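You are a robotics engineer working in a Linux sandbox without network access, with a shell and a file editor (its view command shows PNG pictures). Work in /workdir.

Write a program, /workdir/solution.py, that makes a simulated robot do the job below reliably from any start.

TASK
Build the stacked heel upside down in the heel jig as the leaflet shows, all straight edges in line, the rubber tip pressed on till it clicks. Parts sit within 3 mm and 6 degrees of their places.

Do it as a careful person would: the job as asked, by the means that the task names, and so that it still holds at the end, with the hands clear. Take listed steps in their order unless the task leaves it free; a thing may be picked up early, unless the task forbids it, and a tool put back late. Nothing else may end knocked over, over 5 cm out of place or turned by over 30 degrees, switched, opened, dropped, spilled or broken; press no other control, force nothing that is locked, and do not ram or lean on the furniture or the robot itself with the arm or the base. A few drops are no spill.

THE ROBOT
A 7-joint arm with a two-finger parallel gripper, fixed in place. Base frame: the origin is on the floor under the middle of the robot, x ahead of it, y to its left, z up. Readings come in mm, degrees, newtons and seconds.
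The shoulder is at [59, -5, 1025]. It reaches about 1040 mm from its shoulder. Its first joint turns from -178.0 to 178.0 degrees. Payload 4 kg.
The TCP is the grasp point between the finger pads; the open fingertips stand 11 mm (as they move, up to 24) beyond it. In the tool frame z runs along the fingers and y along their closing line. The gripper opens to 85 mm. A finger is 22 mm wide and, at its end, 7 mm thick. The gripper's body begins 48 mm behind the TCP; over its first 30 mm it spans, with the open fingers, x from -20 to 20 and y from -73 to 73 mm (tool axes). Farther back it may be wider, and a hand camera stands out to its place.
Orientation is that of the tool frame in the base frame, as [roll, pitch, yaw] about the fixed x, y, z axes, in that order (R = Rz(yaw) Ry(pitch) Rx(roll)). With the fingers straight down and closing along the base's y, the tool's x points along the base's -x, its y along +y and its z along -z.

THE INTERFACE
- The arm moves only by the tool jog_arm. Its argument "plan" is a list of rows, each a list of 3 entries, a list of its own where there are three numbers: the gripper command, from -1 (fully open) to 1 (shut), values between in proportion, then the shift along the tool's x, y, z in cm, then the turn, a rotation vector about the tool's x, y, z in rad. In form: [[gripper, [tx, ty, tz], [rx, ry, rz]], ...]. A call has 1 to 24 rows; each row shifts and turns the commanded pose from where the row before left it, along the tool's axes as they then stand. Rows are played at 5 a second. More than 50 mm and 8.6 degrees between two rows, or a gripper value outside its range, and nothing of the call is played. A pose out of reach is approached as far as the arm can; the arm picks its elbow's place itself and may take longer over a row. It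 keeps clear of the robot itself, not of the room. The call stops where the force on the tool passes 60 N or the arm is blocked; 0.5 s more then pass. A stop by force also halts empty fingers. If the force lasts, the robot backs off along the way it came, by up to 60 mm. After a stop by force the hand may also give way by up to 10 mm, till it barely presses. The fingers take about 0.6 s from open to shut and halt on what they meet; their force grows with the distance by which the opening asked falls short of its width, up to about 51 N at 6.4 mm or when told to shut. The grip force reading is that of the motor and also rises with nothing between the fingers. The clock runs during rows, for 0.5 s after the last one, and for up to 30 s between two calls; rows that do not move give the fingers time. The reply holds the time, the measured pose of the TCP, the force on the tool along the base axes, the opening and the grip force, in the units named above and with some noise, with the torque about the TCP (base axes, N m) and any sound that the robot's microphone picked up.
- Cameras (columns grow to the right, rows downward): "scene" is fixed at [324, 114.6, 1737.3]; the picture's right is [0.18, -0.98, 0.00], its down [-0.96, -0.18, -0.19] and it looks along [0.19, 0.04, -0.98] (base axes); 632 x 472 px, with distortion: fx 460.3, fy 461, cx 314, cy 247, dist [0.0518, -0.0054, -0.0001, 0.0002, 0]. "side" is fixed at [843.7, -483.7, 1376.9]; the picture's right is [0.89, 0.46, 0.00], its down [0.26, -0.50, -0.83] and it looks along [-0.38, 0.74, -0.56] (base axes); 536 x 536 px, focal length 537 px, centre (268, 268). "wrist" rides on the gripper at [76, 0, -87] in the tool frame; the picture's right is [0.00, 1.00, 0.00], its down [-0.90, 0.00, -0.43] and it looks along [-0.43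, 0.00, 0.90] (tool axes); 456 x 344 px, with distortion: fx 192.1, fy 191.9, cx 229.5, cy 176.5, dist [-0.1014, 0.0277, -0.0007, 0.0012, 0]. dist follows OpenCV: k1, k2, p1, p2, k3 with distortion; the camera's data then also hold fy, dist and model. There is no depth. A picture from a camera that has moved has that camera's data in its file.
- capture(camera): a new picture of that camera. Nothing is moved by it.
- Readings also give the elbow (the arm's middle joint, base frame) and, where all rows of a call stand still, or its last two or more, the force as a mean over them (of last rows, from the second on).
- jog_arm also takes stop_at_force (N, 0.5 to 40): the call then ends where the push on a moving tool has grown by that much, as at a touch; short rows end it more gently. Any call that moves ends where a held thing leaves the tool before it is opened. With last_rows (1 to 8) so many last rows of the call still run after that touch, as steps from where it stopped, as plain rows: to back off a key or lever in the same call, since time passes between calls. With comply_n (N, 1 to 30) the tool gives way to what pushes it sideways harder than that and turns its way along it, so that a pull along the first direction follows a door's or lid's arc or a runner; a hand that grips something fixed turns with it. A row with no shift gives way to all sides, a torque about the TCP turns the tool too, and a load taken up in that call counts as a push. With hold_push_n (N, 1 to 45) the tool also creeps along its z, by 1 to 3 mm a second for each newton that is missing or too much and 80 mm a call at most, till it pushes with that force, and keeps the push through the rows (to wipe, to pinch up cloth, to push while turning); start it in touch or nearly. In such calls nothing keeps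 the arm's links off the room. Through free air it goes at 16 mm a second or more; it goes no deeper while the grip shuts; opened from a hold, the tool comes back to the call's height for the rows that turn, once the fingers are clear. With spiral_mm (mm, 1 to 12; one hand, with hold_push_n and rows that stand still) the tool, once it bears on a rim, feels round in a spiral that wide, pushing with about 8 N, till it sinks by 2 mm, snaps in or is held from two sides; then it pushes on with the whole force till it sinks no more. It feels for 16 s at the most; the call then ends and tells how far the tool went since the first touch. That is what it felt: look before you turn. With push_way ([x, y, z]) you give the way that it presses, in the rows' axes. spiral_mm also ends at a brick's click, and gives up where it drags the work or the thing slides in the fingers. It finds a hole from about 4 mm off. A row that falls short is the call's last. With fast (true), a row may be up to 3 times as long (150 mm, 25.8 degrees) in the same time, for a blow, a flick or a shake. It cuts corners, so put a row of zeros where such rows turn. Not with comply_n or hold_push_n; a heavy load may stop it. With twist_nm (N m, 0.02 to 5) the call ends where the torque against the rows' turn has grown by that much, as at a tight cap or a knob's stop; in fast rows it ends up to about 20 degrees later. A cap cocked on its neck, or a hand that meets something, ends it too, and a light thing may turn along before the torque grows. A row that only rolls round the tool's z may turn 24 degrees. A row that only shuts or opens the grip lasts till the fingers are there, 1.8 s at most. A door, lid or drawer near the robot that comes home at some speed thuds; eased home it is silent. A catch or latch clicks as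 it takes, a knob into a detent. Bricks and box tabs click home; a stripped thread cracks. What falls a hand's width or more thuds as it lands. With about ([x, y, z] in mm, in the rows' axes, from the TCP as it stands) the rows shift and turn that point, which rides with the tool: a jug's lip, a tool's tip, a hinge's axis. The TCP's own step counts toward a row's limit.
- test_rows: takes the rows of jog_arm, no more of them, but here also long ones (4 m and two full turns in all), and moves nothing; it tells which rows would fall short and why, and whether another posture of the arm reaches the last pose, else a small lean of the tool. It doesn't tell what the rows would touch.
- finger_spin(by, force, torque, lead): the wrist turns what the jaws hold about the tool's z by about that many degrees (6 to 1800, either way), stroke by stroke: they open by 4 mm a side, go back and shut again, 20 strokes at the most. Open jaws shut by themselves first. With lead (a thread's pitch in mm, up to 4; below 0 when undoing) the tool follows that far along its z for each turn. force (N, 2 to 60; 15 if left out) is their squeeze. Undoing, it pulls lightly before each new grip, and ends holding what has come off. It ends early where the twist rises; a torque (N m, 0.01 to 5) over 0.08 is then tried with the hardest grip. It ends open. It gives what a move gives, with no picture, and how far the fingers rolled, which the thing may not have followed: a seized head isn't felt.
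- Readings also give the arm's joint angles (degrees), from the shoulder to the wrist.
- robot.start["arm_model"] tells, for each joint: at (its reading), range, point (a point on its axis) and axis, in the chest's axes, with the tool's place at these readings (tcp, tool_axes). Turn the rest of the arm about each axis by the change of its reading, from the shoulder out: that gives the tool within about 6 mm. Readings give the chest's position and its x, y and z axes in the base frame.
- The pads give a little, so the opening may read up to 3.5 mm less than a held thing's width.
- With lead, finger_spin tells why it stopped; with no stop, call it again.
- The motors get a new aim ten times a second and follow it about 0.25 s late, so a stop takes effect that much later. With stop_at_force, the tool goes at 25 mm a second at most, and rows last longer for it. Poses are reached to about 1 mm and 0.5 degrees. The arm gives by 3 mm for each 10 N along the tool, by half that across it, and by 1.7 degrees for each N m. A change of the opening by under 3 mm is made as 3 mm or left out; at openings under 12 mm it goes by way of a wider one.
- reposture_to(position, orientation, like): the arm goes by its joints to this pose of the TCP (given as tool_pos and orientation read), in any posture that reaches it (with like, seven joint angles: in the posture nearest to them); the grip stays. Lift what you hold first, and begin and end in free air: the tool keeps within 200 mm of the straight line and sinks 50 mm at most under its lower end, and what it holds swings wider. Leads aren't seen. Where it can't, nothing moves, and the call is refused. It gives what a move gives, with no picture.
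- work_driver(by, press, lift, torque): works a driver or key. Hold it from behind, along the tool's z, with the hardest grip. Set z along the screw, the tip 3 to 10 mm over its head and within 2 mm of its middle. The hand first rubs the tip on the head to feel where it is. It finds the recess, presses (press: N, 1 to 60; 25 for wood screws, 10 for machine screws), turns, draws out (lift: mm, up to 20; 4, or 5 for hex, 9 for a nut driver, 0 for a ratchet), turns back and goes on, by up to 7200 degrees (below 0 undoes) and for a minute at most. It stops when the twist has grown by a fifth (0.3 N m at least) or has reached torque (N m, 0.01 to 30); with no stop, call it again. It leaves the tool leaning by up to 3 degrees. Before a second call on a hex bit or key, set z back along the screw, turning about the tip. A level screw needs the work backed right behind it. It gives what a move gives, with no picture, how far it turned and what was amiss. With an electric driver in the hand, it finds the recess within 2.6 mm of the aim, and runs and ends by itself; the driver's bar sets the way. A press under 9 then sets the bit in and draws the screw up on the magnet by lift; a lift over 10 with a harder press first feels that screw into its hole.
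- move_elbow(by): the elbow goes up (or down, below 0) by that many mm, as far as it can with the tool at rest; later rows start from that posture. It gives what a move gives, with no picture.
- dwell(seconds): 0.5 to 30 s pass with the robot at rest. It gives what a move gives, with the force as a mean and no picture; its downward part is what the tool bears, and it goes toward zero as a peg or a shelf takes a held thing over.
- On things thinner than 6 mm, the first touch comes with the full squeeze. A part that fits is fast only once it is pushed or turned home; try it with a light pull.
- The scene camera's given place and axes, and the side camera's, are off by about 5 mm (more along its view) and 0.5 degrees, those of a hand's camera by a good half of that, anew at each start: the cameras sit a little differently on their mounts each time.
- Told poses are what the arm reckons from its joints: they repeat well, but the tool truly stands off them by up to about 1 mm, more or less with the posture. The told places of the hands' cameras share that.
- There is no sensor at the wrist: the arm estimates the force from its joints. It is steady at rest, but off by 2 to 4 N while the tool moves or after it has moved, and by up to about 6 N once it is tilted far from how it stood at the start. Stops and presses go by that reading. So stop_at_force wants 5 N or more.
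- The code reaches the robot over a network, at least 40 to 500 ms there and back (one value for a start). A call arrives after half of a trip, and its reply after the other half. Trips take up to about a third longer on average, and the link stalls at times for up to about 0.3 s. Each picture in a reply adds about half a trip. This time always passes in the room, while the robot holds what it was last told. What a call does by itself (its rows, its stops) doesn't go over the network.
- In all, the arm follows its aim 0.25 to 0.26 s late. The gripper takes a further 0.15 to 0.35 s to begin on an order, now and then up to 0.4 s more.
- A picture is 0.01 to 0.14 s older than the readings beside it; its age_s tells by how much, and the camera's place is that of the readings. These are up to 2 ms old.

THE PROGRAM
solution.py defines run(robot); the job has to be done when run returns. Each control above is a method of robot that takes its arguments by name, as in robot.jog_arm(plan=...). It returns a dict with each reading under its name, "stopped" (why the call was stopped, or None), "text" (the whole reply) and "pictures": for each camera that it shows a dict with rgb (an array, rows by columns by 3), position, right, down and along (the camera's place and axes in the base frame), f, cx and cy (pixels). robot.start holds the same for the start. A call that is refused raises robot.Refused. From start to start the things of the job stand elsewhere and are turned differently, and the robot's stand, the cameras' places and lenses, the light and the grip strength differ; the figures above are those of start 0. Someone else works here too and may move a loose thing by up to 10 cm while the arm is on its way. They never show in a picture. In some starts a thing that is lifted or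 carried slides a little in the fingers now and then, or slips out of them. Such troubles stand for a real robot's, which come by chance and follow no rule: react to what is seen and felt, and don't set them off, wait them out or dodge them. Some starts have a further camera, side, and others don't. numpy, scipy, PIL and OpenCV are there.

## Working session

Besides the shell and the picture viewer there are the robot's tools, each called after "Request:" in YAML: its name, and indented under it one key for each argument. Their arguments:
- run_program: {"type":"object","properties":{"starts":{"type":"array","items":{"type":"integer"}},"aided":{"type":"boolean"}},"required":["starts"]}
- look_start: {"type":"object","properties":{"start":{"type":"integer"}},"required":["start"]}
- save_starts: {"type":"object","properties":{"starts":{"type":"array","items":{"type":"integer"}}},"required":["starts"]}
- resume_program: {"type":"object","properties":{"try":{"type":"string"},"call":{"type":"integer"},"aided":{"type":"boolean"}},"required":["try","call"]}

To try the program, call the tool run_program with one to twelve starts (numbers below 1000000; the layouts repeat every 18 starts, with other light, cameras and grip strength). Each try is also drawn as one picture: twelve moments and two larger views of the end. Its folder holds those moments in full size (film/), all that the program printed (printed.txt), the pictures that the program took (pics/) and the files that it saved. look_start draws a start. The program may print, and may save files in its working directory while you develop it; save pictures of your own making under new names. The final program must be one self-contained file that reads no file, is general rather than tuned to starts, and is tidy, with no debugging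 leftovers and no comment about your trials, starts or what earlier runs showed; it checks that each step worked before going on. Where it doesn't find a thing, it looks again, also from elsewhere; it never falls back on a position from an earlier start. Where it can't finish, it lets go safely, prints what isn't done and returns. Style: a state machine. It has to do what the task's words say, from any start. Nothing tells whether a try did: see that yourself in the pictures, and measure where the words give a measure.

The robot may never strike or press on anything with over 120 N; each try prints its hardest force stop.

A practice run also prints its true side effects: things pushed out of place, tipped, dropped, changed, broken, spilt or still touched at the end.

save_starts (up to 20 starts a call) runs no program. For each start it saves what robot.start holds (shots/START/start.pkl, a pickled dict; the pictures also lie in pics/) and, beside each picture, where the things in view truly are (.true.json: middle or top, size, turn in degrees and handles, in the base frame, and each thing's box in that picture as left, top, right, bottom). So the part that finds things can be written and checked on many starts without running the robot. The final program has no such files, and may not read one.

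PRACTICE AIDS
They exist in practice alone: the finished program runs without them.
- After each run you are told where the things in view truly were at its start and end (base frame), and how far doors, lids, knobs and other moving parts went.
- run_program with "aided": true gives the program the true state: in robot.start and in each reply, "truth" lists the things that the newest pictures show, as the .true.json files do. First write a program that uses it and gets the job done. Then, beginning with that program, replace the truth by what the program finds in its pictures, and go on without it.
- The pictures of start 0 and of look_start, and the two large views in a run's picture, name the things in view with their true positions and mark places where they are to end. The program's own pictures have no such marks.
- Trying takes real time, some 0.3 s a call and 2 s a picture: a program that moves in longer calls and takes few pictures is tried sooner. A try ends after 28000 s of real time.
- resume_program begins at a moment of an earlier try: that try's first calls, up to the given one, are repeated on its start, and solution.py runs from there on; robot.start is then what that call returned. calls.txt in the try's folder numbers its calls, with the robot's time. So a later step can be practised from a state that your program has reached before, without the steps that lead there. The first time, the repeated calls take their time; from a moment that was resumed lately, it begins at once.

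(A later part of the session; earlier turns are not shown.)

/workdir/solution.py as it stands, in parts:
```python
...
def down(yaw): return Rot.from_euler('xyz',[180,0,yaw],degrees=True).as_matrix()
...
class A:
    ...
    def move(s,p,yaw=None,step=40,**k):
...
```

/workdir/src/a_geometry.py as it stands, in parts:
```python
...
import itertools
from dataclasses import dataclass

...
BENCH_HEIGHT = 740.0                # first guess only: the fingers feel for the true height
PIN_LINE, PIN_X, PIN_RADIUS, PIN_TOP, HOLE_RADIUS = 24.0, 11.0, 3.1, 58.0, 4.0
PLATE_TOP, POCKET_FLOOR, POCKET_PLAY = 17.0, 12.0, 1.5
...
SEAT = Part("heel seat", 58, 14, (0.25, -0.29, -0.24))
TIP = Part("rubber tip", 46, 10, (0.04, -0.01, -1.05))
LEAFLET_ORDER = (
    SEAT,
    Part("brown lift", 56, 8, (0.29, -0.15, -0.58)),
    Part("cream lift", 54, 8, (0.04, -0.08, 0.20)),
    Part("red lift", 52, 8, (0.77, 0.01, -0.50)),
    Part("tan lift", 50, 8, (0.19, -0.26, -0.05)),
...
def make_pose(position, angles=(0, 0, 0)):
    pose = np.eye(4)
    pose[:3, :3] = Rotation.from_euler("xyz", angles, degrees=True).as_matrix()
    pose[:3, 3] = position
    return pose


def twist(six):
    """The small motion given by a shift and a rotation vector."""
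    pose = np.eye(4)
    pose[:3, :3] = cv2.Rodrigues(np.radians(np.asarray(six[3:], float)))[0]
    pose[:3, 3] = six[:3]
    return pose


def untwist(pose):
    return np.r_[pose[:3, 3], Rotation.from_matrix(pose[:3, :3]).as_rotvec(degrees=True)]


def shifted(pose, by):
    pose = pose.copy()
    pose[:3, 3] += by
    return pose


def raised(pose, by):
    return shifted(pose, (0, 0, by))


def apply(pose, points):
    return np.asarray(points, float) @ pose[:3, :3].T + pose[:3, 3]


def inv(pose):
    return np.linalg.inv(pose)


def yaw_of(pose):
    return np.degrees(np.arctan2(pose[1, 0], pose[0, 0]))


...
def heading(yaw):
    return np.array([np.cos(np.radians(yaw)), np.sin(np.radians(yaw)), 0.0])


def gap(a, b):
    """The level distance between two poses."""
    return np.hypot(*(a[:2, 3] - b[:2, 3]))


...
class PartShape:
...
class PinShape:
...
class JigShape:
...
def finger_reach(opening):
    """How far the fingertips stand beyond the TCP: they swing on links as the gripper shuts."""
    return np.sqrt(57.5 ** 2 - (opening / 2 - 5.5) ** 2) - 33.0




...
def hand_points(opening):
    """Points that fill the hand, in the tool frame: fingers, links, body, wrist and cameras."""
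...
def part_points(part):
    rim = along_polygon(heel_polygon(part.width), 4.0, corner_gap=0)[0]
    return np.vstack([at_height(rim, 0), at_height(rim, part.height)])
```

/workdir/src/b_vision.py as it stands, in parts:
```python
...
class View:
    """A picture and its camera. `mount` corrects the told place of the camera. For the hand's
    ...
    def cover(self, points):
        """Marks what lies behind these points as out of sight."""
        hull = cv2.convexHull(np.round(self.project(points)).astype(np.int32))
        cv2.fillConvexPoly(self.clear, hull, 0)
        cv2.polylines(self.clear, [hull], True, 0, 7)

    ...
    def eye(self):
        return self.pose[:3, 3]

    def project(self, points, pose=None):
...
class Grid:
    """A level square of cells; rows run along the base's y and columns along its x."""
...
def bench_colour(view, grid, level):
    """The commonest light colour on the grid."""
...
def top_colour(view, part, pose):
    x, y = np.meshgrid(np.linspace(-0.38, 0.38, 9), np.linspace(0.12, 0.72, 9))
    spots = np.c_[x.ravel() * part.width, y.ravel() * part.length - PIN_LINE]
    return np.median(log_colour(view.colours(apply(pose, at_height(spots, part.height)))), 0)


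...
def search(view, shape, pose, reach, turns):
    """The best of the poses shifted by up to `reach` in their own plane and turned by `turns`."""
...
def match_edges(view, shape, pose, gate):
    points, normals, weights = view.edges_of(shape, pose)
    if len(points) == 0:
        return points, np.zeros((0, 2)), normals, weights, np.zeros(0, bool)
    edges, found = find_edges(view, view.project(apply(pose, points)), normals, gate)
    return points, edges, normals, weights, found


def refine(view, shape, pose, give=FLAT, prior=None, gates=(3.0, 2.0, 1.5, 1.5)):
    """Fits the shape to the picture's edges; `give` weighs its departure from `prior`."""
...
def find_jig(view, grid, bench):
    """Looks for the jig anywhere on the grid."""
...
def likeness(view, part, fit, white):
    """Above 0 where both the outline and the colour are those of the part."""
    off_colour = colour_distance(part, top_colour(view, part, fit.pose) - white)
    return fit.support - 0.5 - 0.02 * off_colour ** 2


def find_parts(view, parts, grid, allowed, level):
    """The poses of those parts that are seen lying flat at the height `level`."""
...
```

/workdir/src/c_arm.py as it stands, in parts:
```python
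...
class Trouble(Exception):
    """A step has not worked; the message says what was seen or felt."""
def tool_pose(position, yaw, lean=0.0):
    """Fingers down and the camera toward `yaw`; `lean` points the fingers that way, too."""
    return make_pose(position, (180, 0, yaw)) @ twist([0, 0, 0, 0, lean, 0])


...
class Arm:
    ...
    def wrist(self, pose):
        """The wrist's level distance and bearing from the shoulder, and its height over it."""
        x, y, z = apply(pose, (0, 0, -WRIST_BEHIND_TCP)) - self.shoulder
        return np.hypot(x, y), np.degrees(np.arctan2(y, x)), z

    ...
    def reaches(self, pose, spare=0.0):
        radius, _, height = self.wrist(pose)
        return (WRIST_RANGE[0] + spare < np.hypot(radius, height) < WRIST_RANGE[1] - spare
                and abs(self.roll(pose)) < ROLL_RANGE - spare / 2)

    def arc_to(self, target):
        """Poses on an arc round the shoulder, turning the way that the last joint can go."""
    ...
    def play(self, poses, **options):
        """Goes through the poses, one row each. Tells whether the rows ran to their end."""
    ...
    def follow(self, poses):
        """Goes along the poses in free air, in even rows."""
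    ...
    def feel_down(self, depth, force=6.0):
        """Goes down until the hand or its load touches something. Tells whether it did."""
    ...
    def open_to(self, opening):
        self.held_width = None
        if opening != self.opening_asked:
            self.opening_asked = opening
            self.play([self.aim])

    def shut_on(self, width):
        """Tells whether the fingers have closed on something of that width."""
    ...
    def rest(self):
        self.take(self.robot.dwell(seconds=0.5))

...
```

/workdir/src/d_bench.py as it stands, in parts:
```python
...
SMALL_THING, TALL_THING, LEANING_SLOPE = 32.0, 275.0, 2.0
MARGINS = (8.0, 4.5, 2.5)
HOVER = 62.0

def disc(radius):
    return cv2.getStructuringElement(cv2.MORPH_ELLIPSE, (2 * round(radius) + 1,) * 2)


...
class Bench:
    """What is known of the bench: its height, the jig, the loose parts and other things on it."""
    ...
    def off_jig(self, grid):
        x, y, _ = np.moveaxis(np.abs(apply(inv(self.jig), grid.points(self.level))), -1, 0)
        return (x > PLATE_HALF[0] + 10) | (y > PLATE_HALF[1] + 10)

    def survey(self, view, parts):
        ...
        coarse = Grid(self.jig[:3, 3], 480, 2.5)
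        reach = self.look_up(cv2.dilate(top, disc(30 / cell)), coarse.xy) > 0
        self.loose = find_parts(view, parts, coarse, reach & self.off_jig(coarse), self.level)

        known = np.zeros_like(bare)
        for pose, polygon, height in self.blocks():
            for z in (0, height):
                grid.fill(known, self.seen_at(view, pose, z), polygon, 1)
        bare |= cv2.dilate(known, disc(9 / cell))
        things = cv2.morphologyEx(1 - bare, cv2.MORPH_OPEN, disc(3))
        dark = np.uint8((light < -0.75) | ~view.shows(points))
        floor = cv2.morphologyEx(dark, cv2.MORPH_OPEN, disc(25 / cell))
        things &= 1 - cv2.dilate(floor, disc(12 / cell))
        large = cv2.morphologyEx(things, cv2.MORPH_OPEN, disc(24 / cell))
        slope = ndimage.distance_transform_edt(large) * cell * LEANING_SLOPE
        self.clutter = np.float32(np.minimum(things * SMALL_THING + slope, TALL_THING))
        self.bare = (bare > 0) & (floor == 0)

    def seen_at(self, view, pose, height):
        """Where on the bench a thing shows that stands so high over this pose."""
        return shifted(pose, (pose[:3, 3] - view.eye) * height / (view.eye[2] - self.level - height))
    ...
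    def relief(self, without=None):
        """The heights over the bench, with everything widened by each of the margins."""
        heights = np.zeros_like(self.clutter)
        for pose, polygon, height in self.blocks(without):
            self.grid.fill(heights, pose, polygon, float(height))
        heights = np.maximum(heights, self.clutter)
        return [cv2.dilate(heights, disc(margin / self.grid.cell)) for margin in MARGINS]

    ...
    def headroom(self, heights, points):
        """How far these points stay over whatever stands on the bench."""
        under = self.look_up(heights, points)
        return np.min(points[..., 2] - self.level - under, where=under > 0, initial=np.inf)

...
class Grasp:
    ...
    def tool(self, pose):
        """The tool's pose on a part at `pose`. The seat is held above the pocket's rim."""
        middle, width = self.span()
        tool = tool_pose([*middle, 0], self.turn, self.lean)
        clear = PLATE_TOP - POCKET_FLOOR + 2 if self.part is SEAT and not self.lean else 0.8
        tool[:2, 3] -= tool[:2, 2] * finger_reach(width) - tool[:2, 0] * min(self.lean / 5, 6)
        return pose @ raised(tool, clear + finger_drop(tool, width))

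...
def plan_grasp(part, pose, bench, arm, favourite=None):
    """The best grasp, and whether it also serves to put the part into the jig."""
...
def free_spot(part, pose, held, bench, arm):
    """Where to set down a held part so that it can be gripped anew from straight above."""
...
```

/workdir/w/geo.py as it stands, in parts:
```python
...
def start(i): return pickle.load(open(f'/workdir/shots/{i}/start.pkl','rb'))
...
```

View /workdir/w/a.png

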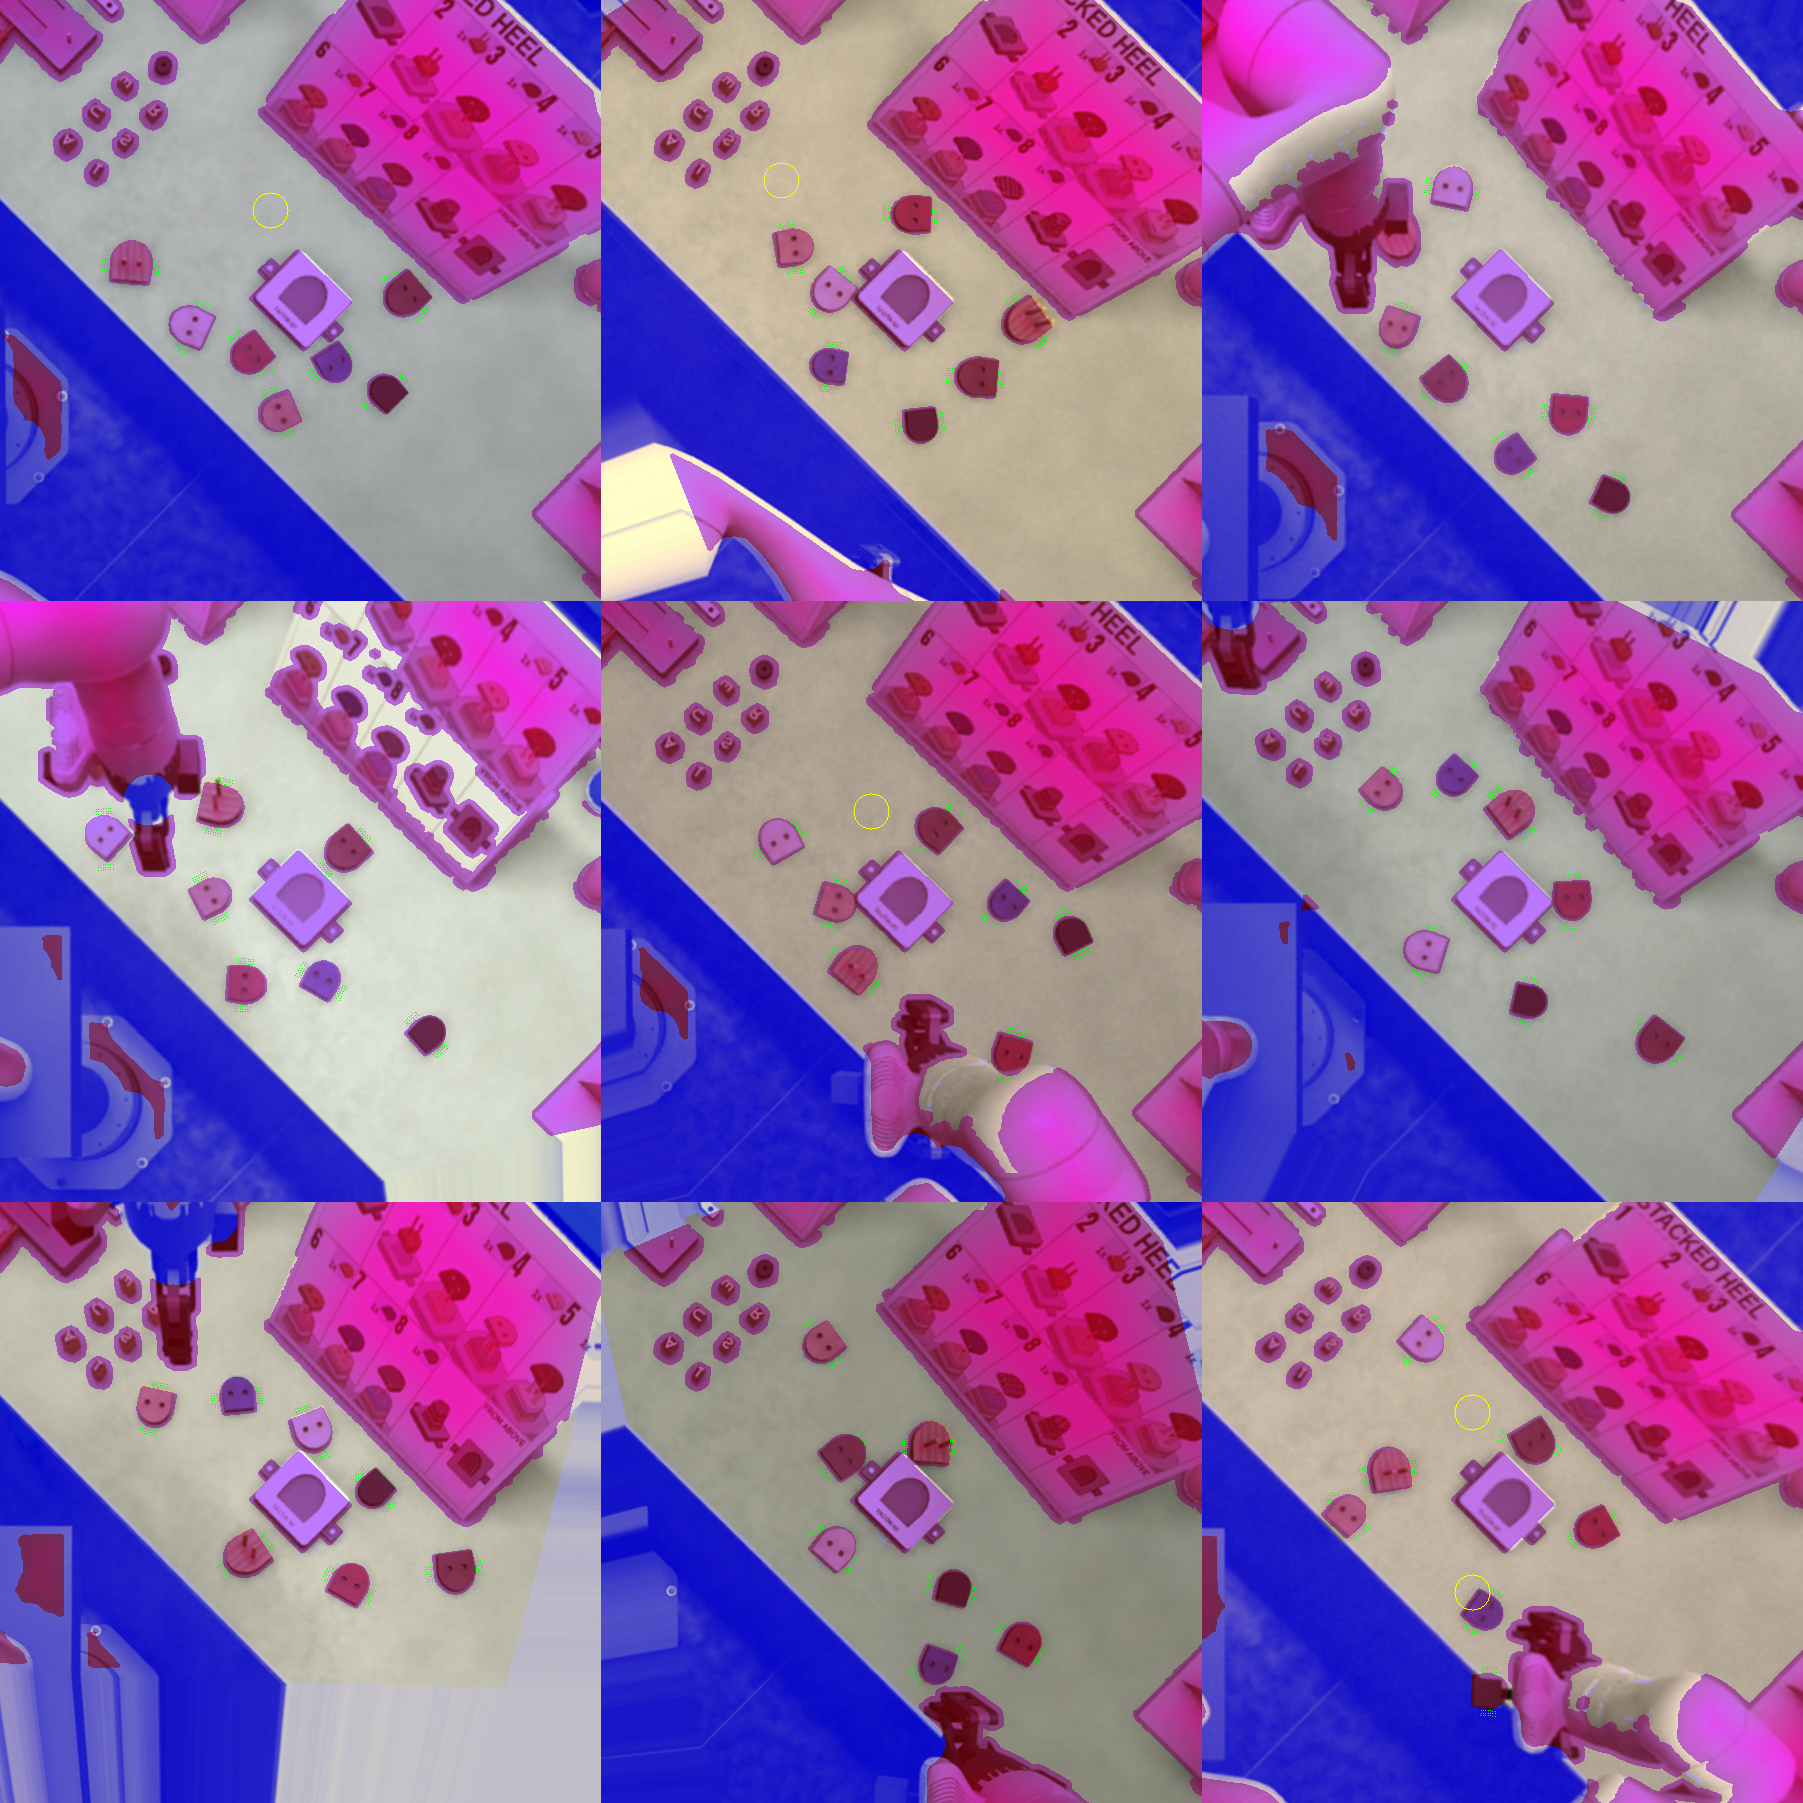

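```bash
cd /workdir; python - <<'E'
d=open('src/d_bench.py').read()
d=d.replace('''        large = cv2.morphologyEx(things, cv2.MORPH_OPEN, disc(24 / cell))
''','''        large = cv2.morphologyEx(things, cv2.MORPH_OPEN, disc(24 / cell))
        labels = ndimage.label(things)[0]
        large = np.uint8(np.isin(labels, labels[large > 0]))
        large = cv2.morphologyEx(large, cv2.MORPH_CLOSE, disc(45 / cell))
        large = cv2.morphologyEx(large, cv2.MORPH_OPEN, disc(24 / cell))
        things |= large & bare
''').replace('''        things |= large & bare
''','''        things |= large & (1 - own)
''').replace('''        bare |= cv2.dilate(known, disc(9 / cell))
''','''        own = cv2.dilate(known, disc(9 / cell))
        bare |= own
''').replace("np.minimum(things * SMALL_THING + slope, TALL_THING)","things * np.minimum(SMALL_THING + slope, TALL_THING)").replace('HOVER = 62.0','HOVER, STAND_BACK = 62.0, 60.0')
open('src/d_bench.py','w').write(d)
E
cat >> src/b_vision.py <<'E'


def fit_mount(views, poses, level):
    """Finds the hand camera's error and the jig's true pose from views of the jig, in each of
    which it seems to be at one of `poses`. The arm may stand a little off in each view."""
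    shape = JigShape()
    guess = make_pose([*np.mean([pose[:2, 3] for pose in poses], 0), level], (0, 0, yaw_of(poses[0])))
    spread = np.r_[3, 3, 5, 0.5, 0.5, 0.5, 50, 50, 50, np.full(3 * len(views), 0.4)]
    values = np.zeros(len(spread))

    def unpack(values):
        jig = guess @ twist([*values[6:8], 0, 0, 0, values[8]])
        return twist(values[:6]), jig, [shifted(jig, by) for by in values[9:].reshape(-1, 3)]

    def misses(values):
        mount, _, jigs = unpack(values)
        rows = [values / spread]
        for view, jig, (points, edges, normals, weights, found) in zip(views, jigs, matches):
            miss = ((view.project(apply(jig, points), view.told @ mount) - edges) * normals).sum(1)
            rows.append(0.4 * np.arctan(miss / 0.4) * weights * found)
        return np.concatenate(rows)

    for loss_free in (True, False, False):
        matches = [match_edges(view, shape, pose, 2.0) for view, pose in zip(views, poses)]
        values = least_squares(misses, values).x
        mount, jig, poses = unpack(values)
        for view in views:
            view.pose = view.told @ mount
    return mount, jig
E
python - <<'E'
b=open('/workdir/src/b_vision.py').read()
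b=b.replace('''            rows.append(0.4 * np.arctan(miss / 0.4) * weights * found)
''','''            rows.append(miss / (1 + (miss / 0.4) ** 2) ** 0.25 * weights * found)
''').replace("for loss_free in (True, False, False):","for _ in range(3):")
open('/workdir/src/b_vision.py','w').write(b)
E
cat > src/e_job.py <<'E'


# ------------------------------------------------------------------ the job

CALIBRATION_VIEWS = (           # the tool's roll, its stand back from the jig, its height over it
    (0, 60, 150), (-70, 0, 95), (-140, 50, 95), (-35, 75, 85), (70, 0, 150), (140, 10, 95),
    (60, 70, 95))
HOPS = [(0, 0), (0, 0)] + [radius * heading(angle)[:2] for radius, angles in
                           ((1.2, (90, 270, 0, 180)), (1.8, (45, 225, 135, 315)),
                            (2.6, range(0, 360, 45))) for angle in angles]
IN_HAND = (3, 3, 1, 2, 2, 3)
MOST_TROUBLES = 25


class State(Enum):
    SURVEY = auto()
    CALIBRATE = auto()
    LOCATE = auto()
    PICK = auto()
    SHIFT = auto()
    PLACE = auto()
    VERIFY = auto()
    PRESS = auto()
    RECOVER = auto()
    DONE = auto()
    GIVE_UP = auto()


class Job:
    def __init__(self, robot):
        self.arm = Arm(robot)
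        self.bench = None
        self.mount = None               # the error of the hand's camera
        self.scene_shift = np.zeros(3)  # and that of the scene camera
        self.pins = None                # the pose of the seat in the jig
        self.grasp, self.direct = None, False
        self.held = None                # the pose of the held part in the tool frame
        self.park_side = -1

    @property
    def to_build(self):
        return LEAFLET_ORDER[len(self.bench.built) if self.bench else 0:]

    @property
    def part(self):
        return self.to_build[0]

    # ---- looking and moving

    def look(self):
        picture = self.arm.picture("wrist")
        return View(picture, self.mount, self.arm.pose, self.arm.opening)

    def travel(self, target):
        """Goes to the target: up, over whatever stands in the way, and down."""
        arm, points = self.arm, hand_points(max(self.arm.opening, self.arm.opening_asked))
        if self.held is not None:
            points = np.vstack([points, apply(self.held, part_points(self.part))])
        path = arm.arc_to(target)
        heights = self.bench.relief(self.part if self.held is not None else None)[0]
        cruise = max(pose[2, 3] + 12 - min(self.bench.headroom(heights, apply(pose, points)),
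                                           apply(pose, points)[:, 2].min() - self.bench.level - 8)
                     for pose in path)
        path = [raised(pose, max(0, cruise - pose[2, 3])) for pose in path]
        if path[0][2, 3] > arm.aim[2, 3] + 2:
            arm.move(path[0])
        arm.follow(path)
        if path[-1][2, 3] > target[2, 3]:
            arm.move(target)

    def park(self):
        """Takes the arm to the side of what the scene camera looks at."""
        arm, view = self.arm, View(self.arm.robot.start["pictures"]["scene"])
        middle = view.eye + view.pose[:3, 2] * (BENCH_HEIGHT - view.eye[2]) / view.pose[2, 2]
        middle = self.bench.jig[:3, 3] if self.bench else middle
        bearing = np.degrees(np.arctan2(*(middle - arm.shoulder)[1::-1])) + 80 * self.park_side
        roll = np.clip(arm.reading["joint angles"][6], -90, 90)
        target = tool_pose(arm.shoulder + 400 * heading(bearing), bearing + roll)
        if self.bench:
            self.travel(target)
        else:
            arm.follow(arm.arc_to(target))

    def track(self, view, part, pose, reach):
        """The part's pose in this view, if it still lies about where it was."""
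        shape, white = PartShape(part), bench_colour(view, Grid(pose[:3, 3], 150, 4), self.bench.level)
        fit = refine(view, shape, search(view, shape, pose, reach, range(-8, 9, 4)))
        return fit.pose if likeness(view, part, fit, white) > 0.08 else None

    def update_loose(self, view):
        """Takes the poses of the part and its neighbours from a close view."""
        bench, centre = self.bench, self.bench.loose[self.part]
        for part, pose in list(bench.loose.items()):
            if gap(pose, centre) < 110:
                found = self.track(view, part, pose, 12)
                if found is not None:
                    bench.loose[part] = found
                elif part is self.part:
                    del bench.loose[part]
        if self.part not in bench.loose:
            grid = Grid(centre[:3, 3], 170, 1.5)
            bench.loose.update(find_parts(view, self.to_build, grid, bench.off_jig(grid), bench.level))

    def measure_held(self, view):
        """Follows the part if it has slid in the fingers."""
        part, guess = self.part, view.tool @ self.held
        shape = PartShape(part)
        fit = refine(view, shape, guess, IN_HAND)
        if fit.support < 0.7:
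            other = refine(view, shape, search(view, shape, guess, 12, range(-12, 13, 4)), IN_HAND)
            fit = max(fit, other, key=lambda each: each.support)
        print("held", untwist(inv(guess) @ fit.pose).round(2), round(fit.support, 2))  # DEV
        if fit.support < 0.5:
            raise Trouble("the part no longer lies in the fingers as it was gripped")
        self.held = inv(view.tool) @ fit.pose
        view.cover(apply(fit.pose, part_points(part)))

    def stack_height(self, count):
        """The height of the top of the first parts over the seat's underside."""
        return sum(part.height for part in LEAFLET_ORDER[:count])

    def measure_stack(self, view, count):
        """Measures the first parts in the jig. Tells whether the last of them is in its place."""
        part, below = LEAFLET_ORDER[count - 1], self.stack_height(count - 1)
        shape, guess = PartShape(part, threaded=True), raised(self.pins, below)
        fit = refine(view, shape, search(view, shape, guess, 3, (-3, 0, 3)))
        pins = raised(fit.pose, -below)
        print("top", untwist(inv(self.pins) @ pins).round(2), round(fit.support, 2))  # DEV
        if fit.support < 0.5 or gap(pins, self.bench.jig) > 4:
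            return False
        if part is not TIP:
            fit = refine(view, PinShape(below + part.height), pins, (0.7, 0.7, 0, 0, 0, 1.0),
                         gates=(1.5, 1.2, 1.0))
            print("pins", untwist(inv(pins) @ fit.pose).round(2), round(fit.support, 2))  # DEV
            pins = fit.pose
        self.pins = pins
        return True

    def stand_back(self, pose):
        """The pose from which the hand's camera looks down on what is under `pose`."""
        way = heading(yaw_of(pose))
        backs = [shifted(pose, -back * way) for back in np.linspace(STAND_BACK, 0, 7)]
        return next((each for each in backs if self.arm.reaches(each)), pose)

    def let_go(self):
        self.held = None
        self.arm.open_to(self.grasp.opening)
        self.arm.rest()

    # ---- states

    def survey(self):
        """Finds the jig, the parts and the obstacles in the scene camera's picture."""
        self.park()
        view = View(self.arm.picture("scene"))
        view.pose = shifted(view.told, self.scene_shift)
        if self.bench is None:
            jig = find_jig(view, Grid(view.eye, 850, 3), BENCH_HEIGHT)
            if jig is None:
                self.park_side *= -1
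                raise Trouble("the jig is not in sight")
            self.bench = Bench(BENCH_HEIGHT, jig)
        self.bench.survey(view, self.to_build)
        if self.mount is None:
            return State.CALIBRATE
        if self.part not in self.bench.loose:
            self.park_side *= -1
            raise Trouble(f"the {self.part.name} is not in sight")
        return State.LOCATE

    def calibrate(self):
        """Views the jig from several sides and feels for its floor, to true up both cameras."""
        arm, bench, shape = self.arm, self.bench, JigShape()
        jig, views, poses = bench.jig, [], []
        bearing = arm.wrist(jig)[1]
        arm.open_to(FULL_OPENING)
        for roll, back, height in CALIBRATION_VIEWS:
            over = tool_pose(jig[:3, 3] + [0, 0, PLATE_TOP + height], bearing + roll)
            target = shifted(over, -back * heading(bearing + roll))
            self.travel(target if arm.reaches(target) else over)
            view = self.look()
            fit = refine(view, shape, search(view, shape, jig, 10 if views else 25, (-3, 0, 3)),
                         (20, 20, 10, 0, 0, 20))
            print("jig", fit.pose[:3, 3].round(1), round(yaw_of(fit.pose), 2), round(fit.support, 2))  # DEV
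            if fit.support > 0.55:
                jig = fit.pose
                views.append(view)
                poses.append(jig)
        if len(views) < 4:
            raise Trouble("the hand's camera does not make out the jig")
        arm.open_to(0.0)
        over = apply(jig, SEAT.middle + [0, 0, POCKET_FLOOR + 22 + finger_reach(0)])
        self.travel(tool_pose(over, yaw_of(arm.aim)))
        if not arm.feel_down(34):
            raise Trouble("the fingers did not feel the jig's floor")
        arm.rest()
        level = arm.fingertips - POCKET_FLOOR
        arm.move(raised(arm.aim, 40))
        self.mount, jig = fit_mount(views, poses, level)
        print("mount", untwist(self.mount).round(2), jig[:3, 3].round(2), round(yaw_of(jig), 2))  # DEV
        self.scene_shift = jig[:3, 3] - bench.jig[:3, 3]
        bench.shift(self.scene_shift)
        bench.jig, self.pins = jig, raised(jig, POCKET_FLOOR)
        return State.LOCATE

    def locate(self):
        """Hovers over the next part until a close look bears out the planned grasp."""
        bench, part, hovering = self.bench, self.part, None
        for _ in range(5):
            if part not in bench.loose:
                raise Trouble(f"the {part.name} is not where it was seen")
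            pose = bench.loose[part]
            self.grasp, self.direct = plan_grasp(part, pose, bench, self.arm, self.grasp)
            if self.grasp is None:
                raise Trouble(f"there is no room to grip the {part.name}")
            hover = self.grasp.hover(pose)
            if hovering is not None and np.abs(untwist(inv(hovering) @ hover)).max() < 15:
                return State.PICK
            self.travel(hover)
            self.update_loose(self.look())
            hovering = hover
        raise Trouble(f"the {part.name} does not stay put")

    def pick(self):
        """Feels for the bench on both sides of the part, looks once more and grips."""
        arm, bench, part, grasp = self.arm, self.bench, self.part, self.grasp
        pose = bench.loose[part]
        arm.open_to(grasp.opening)
        arm.move(grasp.hover(pose))
        print("grasp", grasp.turn, grasp.lean, grasp.play, self.direct)  # DEV
        touched = arm.feel_down(arm.fingertips - bench.level + 4)
        arm.rest()
        ground = arm.fingertips
        print("ground", touched, round(ground - bench.level, 2))  # DEV
        if abs(ground - bench.level) > 3:
            arm.move(grasp.hover(pose))
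            raise Trouble(f"the fingers did not come down beside the {part.name}")
        pose = raised(pose, ground - pose[2, 3] if touched else 0)
        arm.move(grasp.tool(pose))
        pose = self.track(self.look(), part, pose, 4)
        if pose is None:
            arm.move(raised(arm.aim, HOVER))
            return State.LOCATE
        print("pre", untwist(inv(arm.pose) @ grasp.tool(pose)).round(2))  # DEV
        if np.abs(untwist(inv(arm.pose) @ grasp.tool(pose))).max() > 1.5:
            arm.move(grasp.tool(pose))
        if not arm.shut_on(grasp.width):
            arm.open_to(grasp.opening)
            arm.move(raised(arm.aim, HOVER))
            raise Trouble(f"the fingers closed to {arm.opening:.0f} mm, not on the {part.name}")
        view, shape = self.look(), PartShape(part)
        fit = refine(view, shape, search(view, shape, pose, 4, range(-8, 9, 4)))
        print("shut", arm.opening, round(grasp.width, 1), untwist(inv(pose) @ fit.pose).round(2), round(fit.support, 2))  # DEV
        self.held = inv(arm.pose) @ (fit.pose if fit.support > 0.5 else pose)
        arm.move(raised(arm.aim, 25))
        return State.PLACE if self.direct else State.SHIFT

    def shift(self):
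        """Sets the held part down where it can be gripped from straight above."""
        arm, bench, part = self.arm, self.bench, self.part
        spot = free_spot(part, arm.pose @ self.held, self.held, bench, arm)
        if spot is None:
            raise Trouble(f"there is no room to set down the {part.name}")
        self.travel(raised(spot, 22) @ inv(self.held))
        arm.feel_down(30)
        self.let_go()
        bench.loose[part] = spot
        arm.move(raised(arm.aim, HOVER))
        self.grasp = None
        return State.LOCATE

    def place(self):
        """Lowers the seat into the pocket, or a lift or the tip on to the pins."""
        arm, bench, part, count = self.arm, self.bench, self.part, len(self.bench.built)
        bench.loose.pop(part, None)
        home = self.stack_height(count)
        entry = PLATE_TOP - POCKET_FLOOR if part is SEAT else PIN_TOP
        self.travel(self.stand_back(raised(self.pins, PIN_TOP + 14) @ inv(self.held)))
        view = self.look()
        self.measure_held(view)
        if part is SEAT:
            fit = refine(view, JigShape(), bench.jig, (1, 1, 0, 0, 0, 1))
            print("jig", untwist(inv(bench.jig) @ fit.pose).round(2), round(fit.support, 2))  # DEV
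            self.pins = raised(fit.pose, POCKET_FLOOR)
        elif not self.measure_stack(view, count):
            raise Trouble("the stack is not as it was left")
        arm.move(raised(self.pins, PIN_TOP + 14) @ inv(self.held))
        for hop in HOPS:
            over = self.pins @ make_pose([*hop, entry + 5])
            arm.move(over @ inv(self.held))
            self.measure_held(self.look())
            arm.move(over @ inv(self.held))
            arm.feel_down(entry + 5 - home + 3, 7.0)
            arm.rest()
            height = (arm.pose @ self.held)[2, 3] - self.pins[2, 3]
            print("down", hop, untwist(inv(self.pins) @ arm.pose @ self.held).round(2), "home", home, arm.reading["contact_force"])  # DEV
            if height < home + 2.5 or part is TIP:
                self.let_go()
                arm.move(raised(arm.aim, self.pins[2, 3] + PIN_TOP + 25 - arm.fingertips))
                return State.VERIFY
            arm.move(raised(arm.aim, entry + 5 - height))
        raise Trouble(f"the {part.name} does not go home")

    def verify(self):
        """Looks whether the part just placed lies on the stack as it should."""
        self.arm.move(self.stand_back(self.arm.aim))
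        part = self.part
        if not self.measure_stack(self.look(), len(self.bench.built) + 1):
            raise Trouble(f"the {part.name} is not on the stack")
        if part is TIP:
            return State.PRESS
        self.bench.built.append(part)
        print(f"The {part.name} is in place.")
        return State.LOCATE

    def press(self):
        """Presses the tip on with the shut fingers until it clicks."""
        arm = self.arm
        arm.open_to(0.0)
        top = self.stack_height(len(LEAFLET_ORDER))
        over = apply(self.pins, (0, 0, top + 14 + finger_reach(0)))
        arm.move(tool_pose(over, yaw_of(arm.aim)))
        arm.feel_down(20)
        arm.rest()
        print("touch", arm.fingertips - self.pins[2, 3] - top, arm.reading["text"][-300:])  # DEV
        for _ in range(10):
            arm.play([raised(arm.aim, -2), raised(arm.aim, -2), raised(arm.aim, -2)])
            print("press", round(arm.fingertips - self.pins[2, 3] - top, 2), arm.reading["contact_force"], arm.clicks, [k for k in arm.reading][10:])  # DEV
            if arm.reading["contact_force"][2] > 50:
                break
        arm.move(raised(arm.aim, 45))
        self.arm.move(self.stand_back(self.arm.aim))
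        self.measure_stack(self.look(), len(LEAFLET_ORDER))
        self.bench.built.append(TIP)
        return State.DONE

    def recover(self):
        """Gets the hand empty and clear of the work, for a fresh look at everything."""
        arm = self.arm
        if arm.held_width is None:
            self.held = None
        if self.held is not None:
            return State.SHIFT
        return State.SURVEY


def run(robot):
    job, state, troubles = Job(robot), State.SURVEY, 0
    while state not in (State.DONE, State.GIVE_UP):
        try:
            state = getattr(job, state.name.lower())()
        except (Trouble, robot.Refused) as trouble:
            print(f"{state.name}: {trouble}")
            troubles += 1
            state = State.RECOVER if troubles < MOST_TROUBLES else State.GIVE_UP
    print(state.name)
E
sed -i 's/^from dataclasses import dataclass/from dataclasses import dataclass\nfrom enum import Enum, auto/' src/a_geometry.py
cat > src/z_dev.py <<'E'


import pickle, time as _time
_run, _LOG, _print = run, [], print
_ARM = []
MOST_TROUBLES = 6
def print(*a):
    _print(f"[{_ARM[0].reading['time']:.0f} p{len(_LOG)-1}]" if _ARM else "", *a)
_init = Arm.__init__
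def _new_init(self, robot):
    _init(self, robot); _ARM.append(self)
Arm.__init__ = _new_init
_take = Arm.take
def _new_take(self, reply):
    extra = {k: str(v)[:90] for k, v in reply.items() if k not in ('tool_pos','orientation','contact_force','moment','opening','grasp_force','time','stopped','text','truth','pictures','joint angles','elbow','mean force',"joints allow a turn about the tool's z of",'chest position','chest axes') and 'changed by as much' not in str(v)}
    if extra: print("   !", extra, reply['tool_pos'], reply['opening'], reply['joint angles'])
    _take(self, reply)
Arm.take = _new_take
_JOB = []
_jinit = Job.__init__
def _new_jinit(self, robot):
    _jinit(self, robot); _JOB.append(self)
Job.__init__ = _new_jinit
def _picture(self, camera):
    self.rest()
    r = self.robot.capture(camera=camera)
    import inspect
    j = _JOB[0]
    _LOG.append(dict(pic=r["pictures"][camera], camera=camera, state={k: v for k, v in self.reading.items() if k != 'pictures'}, truth=r.get("truth"),
        tag=[f.function for f in inspect.stack()[1:4] if f.function not in ('look', 'run')][0], mount=j.mount, held=j.held, pins=j.pins,
        built=len(j.bench.built) if j.bench else 0, level=j.bench and j.bench.level, jig=j.bench and j.bench.jig,
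        loose=j.bench and {p.width: q for p, q in j.bench.loose.items()}))
    return r["pictures"][camera]
Arm.picture = _picture
def run(robot):
    try:
        _run(robot)
    finally:
        pickle.dump(_LOG, open("log.pkl", "wb"))
E
cat > build.sh <<'E'
#!/bin/bash
cd /workdir
if [ "$1" = final ]; then cat src/[a-y]_*.py | grep -v '# DEV$' > solution.py; else cat src/*.py > solution.py; fi
python -c "import ast;ast.parse(open('solution.py').read())" && wc -l solution.py
E
chmod +x build.sh; ./build.sh
```

```text
1304 solution.py
```

Request:
run_program:
  starts: [14]
  aided: true

```text
start 14: the program ran to its end; ended at 2669 s after 1730 calls; force stops 0; side effects: hl lift0 is still touched; picture: runs/009_start14/film.png
truly, at the start (base frame, mm): heel seat middle [400.0, 365.0, 769.0], turned 103.0 degrees; heel lift middle [610.0, 101.0, 744.0], turned -79.0 degrees; heel lift middle [578.0, 323.0, 744.0], turned 179.0 degrees; heel lift middle [418.0, 191.0, 744.0], turned -44.0 degrees; heel lift middle [323.0, 289.0, 744.0], turned 45.0 degrees; heel lift middle [647.0, 224.0, 744.0], turned 81.0 degrees; rubber heel tip middle [510.0, 24.0, 745.0], turned 129.0 degrees; leaflet middle [667.0, 481.0, 873.0], turned -39.0 degrees; letter s type middle [247.0, 488.0, 752.0], turned -40.0 degrees; letter r type middle [290.0, 530.0, 752.0], turned 131.0 degrees; letter t type middle [205.0, 446.0, 752.0], turned -35.0 degrees; thumb nut middle [304.0, 601.0, 747.0], turned -135.0 degrees; letter u type middle [205.0, 530.0, 752.0], turned -130.0 degrees; letter e type middle [247.0, 573.0, 752.0], turned 45.0 degrees; letter a type middle [163.0, 488.0, 752.0], turned 135.0 degrees
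truly, at the end (base frame, mm): heel seat middle [513.0, 257.0, 784.0], turned -45.0 degrees; heel lift middle [514.0, 256.0, 820.0], turned -45.0 degrees; heel lift middle [578.0, 323.0, 744.0], turned 179.0 degrees; heel lift middle [418.0, 191.0, 744.0], turned -44.0 degrees; heel lift middle [323.0, 289.0, 744.0], turned 45.0 degrees; heel lift middle [647.0, 224.0, 744.0], turned 81.0 degrees; rubber heel tip middle [510.0, 24.0, 745.0], turned 129.0 degrees; leaflet middle [667.0, 481.0, 873.0], turned -39.0 degrees; letter s type middle [247.0, 488.0, 752.0], turned -40.0 degrees; letter r type middle [290.0, 530.0, 752.0], turned 131.0 degrees; letter t type middle [205.0, 446.0, 752.0], turned -35.0 degrees; thumb nut middle [304.0, 601.0, 747.0], turned -135.0 degrees; letter u type middle [205.0, 530.0, 752.0], turned -130.0 degrees; letter e type middle [247.0, 573.0, 752.0], turned 45.0 degrees; letter a type middle [163.0, 488.0, 752.0], turned 135.0 degrees
0e-02] home 14 [0.8, 2.3, 2.4]
[2566 p327] held [ 0.01 -0.27 -0.02 -0.99 -0.05  0.16] 0.9
[2570 p327] down [-1.20000000e+00  1.46957616e-16] [-1.31  0.72 59.76  0.24  0.11  0.17] home 14 [-0.3, 1.9, 2.1]
[2574 p328] held [-0.09  0.09  0.13 -0.92 -0.38  0.08] 0.84
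[2578 p328] down [1.27279221 1.27279221] [ 1.100e+00  1.570e+00  5.989e+01 -3.800e-01  2.000e-02  1.900e-01] home 14 [1.5, 1.2, 0.4]
[2582 p329] held [ 0.24 -0.11  0.32 -1.02  0.15 -0.07] 0.85
[2586 p329] down [-1.27279221 -1.27279221] [-1.64 -0.56 59.92 -0.29 -0.13  0.17] home 14 [2.5, 0.9, 0.8]
[2590 p330] held [-0.38 -0.3   0.05 -0.32 -0.23  0.26] 0.81
[2594 p330] down [-1.27279221  1.27279221] [-1.890e+00  1.130e+00  5.969e+01 -2.100e-01  3.000e-02 -1.000e-01] home 14 [-0.1, 1.3, 1.7]
[2598 p331] held [ 0.17  5.27  0.62 -0.86  0.96 -2.38] 0.84
[2602 p331] down [ 1.27279221 -1.27279221] [ 1.29 -1.16 59.69 -0.06 -0.08 -0.08] home 14 [-0.2, 4.0, 1.0]
[2606 p332] held [ 0.06 -0.05  0.19 -0.67  0.19  0.05] 0.89
[2611 p332] down [2.6 0. ] [ 2.490e+00  5.300e-01  5.988e+01  1.700e-01  5.000e-02 -5.000e-02] home 14 [0.1, 0.9, 2.5]
[2614 p333] held [-0.12  0.24  0.11 -0.3   0.2  -0.06] 0.82
[2619 p333] down [1.83847763 1.83847763] [ 2.23  2.04 59.89 -0.13  0.25 -0.12] home 14 [0.7, 1.8, 1.3]
[2623 p334] held [-0.21 -0.31  0.11 -0.91  0.02  0.06] 0.8
[2627 p334] down [1.59204084e-16 2.60000000e+00] [ 1.500e-01  2.950e+00  5.993e+01  7.000e-02 -8.000e-02 -5.000e-02] home 14 [-0.1, 1.8, 1.3]
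[2631 p335] held [-0.16 -0.21  0.28 -0.67  0.06 -0.03] 0.84
[2636 p335] down [-1.83847763  1.83847763] [-1.93  2.19 60.39  0.1  -0.   -0.08] home 14 [0.4, 2.4, 2.9]
[2639 p336] held [ 0.78  0.34  0.2  -0.65  0.02  0.  ] 0.85
[2644 p336] down [-2.60000000e+00  3.18408168e-16] [-2.800e+00  4.000e-02  6.022e+01 -3.400e-01 -7.000e-02 -1.000e-01] home 14 [0.0, 2.0, 0.5]
[2647 p337] held [-0.24 -0.49 -0.16 -0.49  0.07  0.11] 0.82
[2652 p337] down [-1.83847763 -1.83847763] [-1.780e+00 -1.160e+00  6.016e+01 -3.000e-02  3.000e-02  1.000e-01] home 14 [-0.4, 0.4, 1.5]
[2656 p338] held [ 0.01  0.38 -0.12 -0.64  0.1  -0.15] 0.82
[2660 p338] down [-4.77612252e-16 -2.60000000e+00] [-4.300e-01 -2.590e+00  5.944e+01  3.000e-02  1.600e-01 -4.000e-02] home 14 [1.3, 1.2, 1.9]
[2664 p339] held [-0.27 -0.2   0.15 -1.01 -0.08  0.06] 0.86
[2668 p339] down [ 1.83847763 -1.83847763] [ 1.550e+00 -1.420e+00  5.991e+01 -7.000e-02 -8.000e-02 -4.000e-02] home 14 [0.2, 2.7, 0.7]
[2669 p339] PLACE: the brown lift does not go home
[2669 p339] GIVE_UP
```

```bash
cd /workdir; wc -l src/*; head -45 runs/009_start14/printed.txt | cut -c1-200; sed -i 's/^import pickle, time as _time/import pickle\nnp.set_printoptions(suppress=True, precision=2)/' src/z_dev.py
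```

```text
  250 src/a_geometry.py
  315 src/b_vision.py
  146 src/c_arm.py
  198 src/d_bench.py
  356 src/e_job.py
   39 src/z_dev.py
 1304 total
[21 p1] jig [509.7 258.2 742.1] -44.88 0.97
[26 p2] jig [512.1 255.2 742. ] -44.7 0.93
[31 p3] jig [510.2 252.3 742.3] -44.88 0.96
[36 p4] jig [511.2 256.8 742.4] -44.88 0.93
[42 p5] jig [506.6 256.9 741.8] -45.28 0.95
[47 p6] jig [506.5 253.6 741.2] -44.9 0.97
[53 p7] jig [507.1 257.  742. ] -44.89 0.96
[62 p7] mount [ 1.04  0.5   2.82 -0.14  0.26  0.12] [509.03 255.09 739.74] -44.92
[74 p8] grasp 90 0 12 True
[80 p8] ground True 0.15
[89 p10] grasp 90 0 12 True
[96 p10] ground True 0.15
[104 p12] grasp 90 0 12 True
[111 p12] ground True 0.11
[120 p14] grasp 90 0 12 True
[126 p14] ground True 0.23
[135 p16] grasp 90 0 12 True
[142 p16] ground True 0.05
[150 p18] grasp 90 0 12 True
[157 p18] ground True 0.35
[166 p20] grasp 90 0 12 True
[172 p20] ground True 0.17
[181 p22] grasp 90 0 12 True
[187 p22] ground True 0.13
[196 p24] grasp 90 0 12 True
[203 p24] ground True 0.07
[212 p26] grasp 90 0 12 True
[218 p26] ground True 0.15
[227 p28] grasp 90 0 12 True
[233 p28] ground True 0.27
[242 p30] grasp 90 0 12 True
[248 p30] ground True 0.13
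[257 p32] grasp 90 0 12 True
[263 p32] ground True 0.03
[272 p34] grasp 90 0 12 True
[279 p34] ground True 0.23
[288 p36] grasp 90 0 12 True
[294 p36] ground True 0.25
[303 p38] grasp 90 0 12 True
[309 p38] ground True 0.17
[318 p40] grasp 90 0 12 True
[324 p40] ground True 0.27
[333 p42] grasp 90 0 12 True
[339 p42] ground True -0.07
[348 p44] grasp 90 0 12 True
```

```bash
cd /workdir; cat > w/lib.py <<'E'
import sys,glob,pickle,time
exec(''.join(open(f).read() for f in sorted(glob.glob('/workdir/src/[a-y]_*.py'))))
np.set_printoptions(suppress=True,precision=2,linewidth=150)
cv2.setNumThreads(1)
PW={p.width:p for p in LEAFLET_ORDER}
def load(run): return pickle.load(open(glob.glob(f'/workdir/runs/{run}*/log.pkl')[0],'rb'))
def view(e):
    s=e['state']
    if e['camera']!='wrist': return View(e['pic'])
    return View(e['pic'],e['mount'],make_pose(s['tool_pos'],s['orientation']),s['opening'])
def draw(v,items=(),zoom=3,box=None,text=''):
    im=cv2.resize(np.clip(v.image,0,255).astype(np.uint8)[...,::-1],None,fx=zoom,fy=zoom,interpolation=cv2.INTER_CUBIC)
    for shape,pose in items:
        pts,edges,n,w,found=match_edges(v,shape,pose,1.5)
        if not len(pts): continue
        px=v.project(apply(pose,pts)); ok=found&(abs(((px-edges)*n).sum(1))<.8)
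        for q,o in zip((px+.5)*zoom-.5,ok): cv2.circle(im,tuple(np.round(q).astype(int)),1,(0,255,0) if o else (0,0,255),-1)
    if box: im=im[box[1]*zoom:box[3]*zoom,box[0]*zoom:box[2]*zoom].copy()
    cv2.putText(im,text,(5,18),0,.55,(0,255,255),1); return im
def sheet(ims,cols,f='/workdir/w/a.png'):
    ims=list(ims)
    while len(ims)%cols: ims.append(ims[0]*0)
    cv2.imwrite(f,np.vstack([np.hstack(ims[i:i+cols]) for i in range(0,len(ims),cols)]))
def tr(e,w): return [(t['centre'],t['yaw'],t['tilt']) for t in e['truth'] or [] if 'heel' in t['name'] and t['size'][0]==w]
E
grep -v "grasp 90\|ground True" runs/009_start14/printed.txt | sed -n 9,30p | cut -c1-170; cat > w/x.py <<'E'
exec(open('w/lib.py').read())
L=load('009'); ims=[]
for i in (8,9,11):
    e=L[i]; v=view(e); pose=e['loose'][58]; sh=PartShape(SEAT)
    f=refine(v,sh,search(v,sh,pose,4,range(-8,9,4))); white=bench_colour(v,Grid(pose[:3,3],150,4),740)
    print(i,f.support,white,top_colour(v,SEAT,f.pose)-white,likeness(v,SEAT,f,white))
    ims.append(draw(v,[(sh,f.pose)],3,(130,120,330,320)))
for i in (-30,-2,-1):
    e=L[i]; v=view(e); ims.append(draw(v,[(PartShape(PW[56]),v.tool@e['held'])],3,(130,120,330,320)))
sheet(ims,3)
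E
python w/x.py
```

```text
[659 p84] ground False -0.01
[1327 p172] PICK: the fingers did not come down beside the heel seat
[1416 p182] PICK: the fingers did not come down beside the heel seat
[1443 p184] PICK: the fingers did not come down beside the heel seat
[1713 p218] PICK: the fingers did not come down beside the heel seat
[2139 p272] PICK: the fingers did not come down beside the heel seat
[2414 p307] pre [-0.99  0.24  0.02 -0.   -0.2   0.08]
[2419 p308] shut 58.0 58.0 [ 0.31 -0.03  0.    0.    0.    0.42] 0.77
[2428 p309] held [-0.72  0.68 -0.54  0.35  0.11 -0.43] 0.78
[2428 p309] jig [ 0.21  0.05  0.    0.    0.   -0.04] 0.97
[2433 p310] held [ 0.16  0.05 -0.36 -0.51 -0.08 -0.11] 0.77
[2438 p310] down (0, 0) [0.08 0.74 3.53 0.34 0.14 0.25] home 0 [1.3, 1.0, 0.9]
[2442 p311] held [-0.04  0.06 -0.73  2.2   0.35 -0.36] 0.8
[2447 p311] down (0, 0) [ 0.6  -0.45  2.23  0.14 -0.22 -0.2 ] home 0 [0.6, 1.6, 0.7]
[2454 p312] top [-0.16  0.49  0.    0.    0.   -0.41] 0.75
[2454 p312] pins [-0.45  0.13  0.    0.    0.    0.01] 0.37
[2454 p312] The heel seat is in place.
[2507 p319] pre [-0.21  0.05 -0.2   0.1  -0.    0.2 ]
[2512 p320] shut 56.1 56.0 [-0.23  0.13  0.    0.    0.    0.91] 0.67
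[2520 p321] held [ 0.35 -0.3  -0.98  0.73 -0.02 -0.55] 0.88
[2520 p321] top [ 0.54 -0.23  0.    0.    0.    0.23] 0.78
[2520 p321] pins [ 0.17  0.14  0.    0.    0.   -0.2 ] 0.26
8 0.9143835616438357 [-0.02 -0.02  5.29] [ 0.31 -0.36 -0.61] 0.35915688063064266
9 0.8210332103321033 [-0.02 -0.02  5.26] [ 0.32 -0.42 -1.09] 0.07093962400415166
11 0.7098255280073462 [-0.02 -0.02  5.22] [ 0.32 -0.43 -1.11] -0.06210410434091207
```

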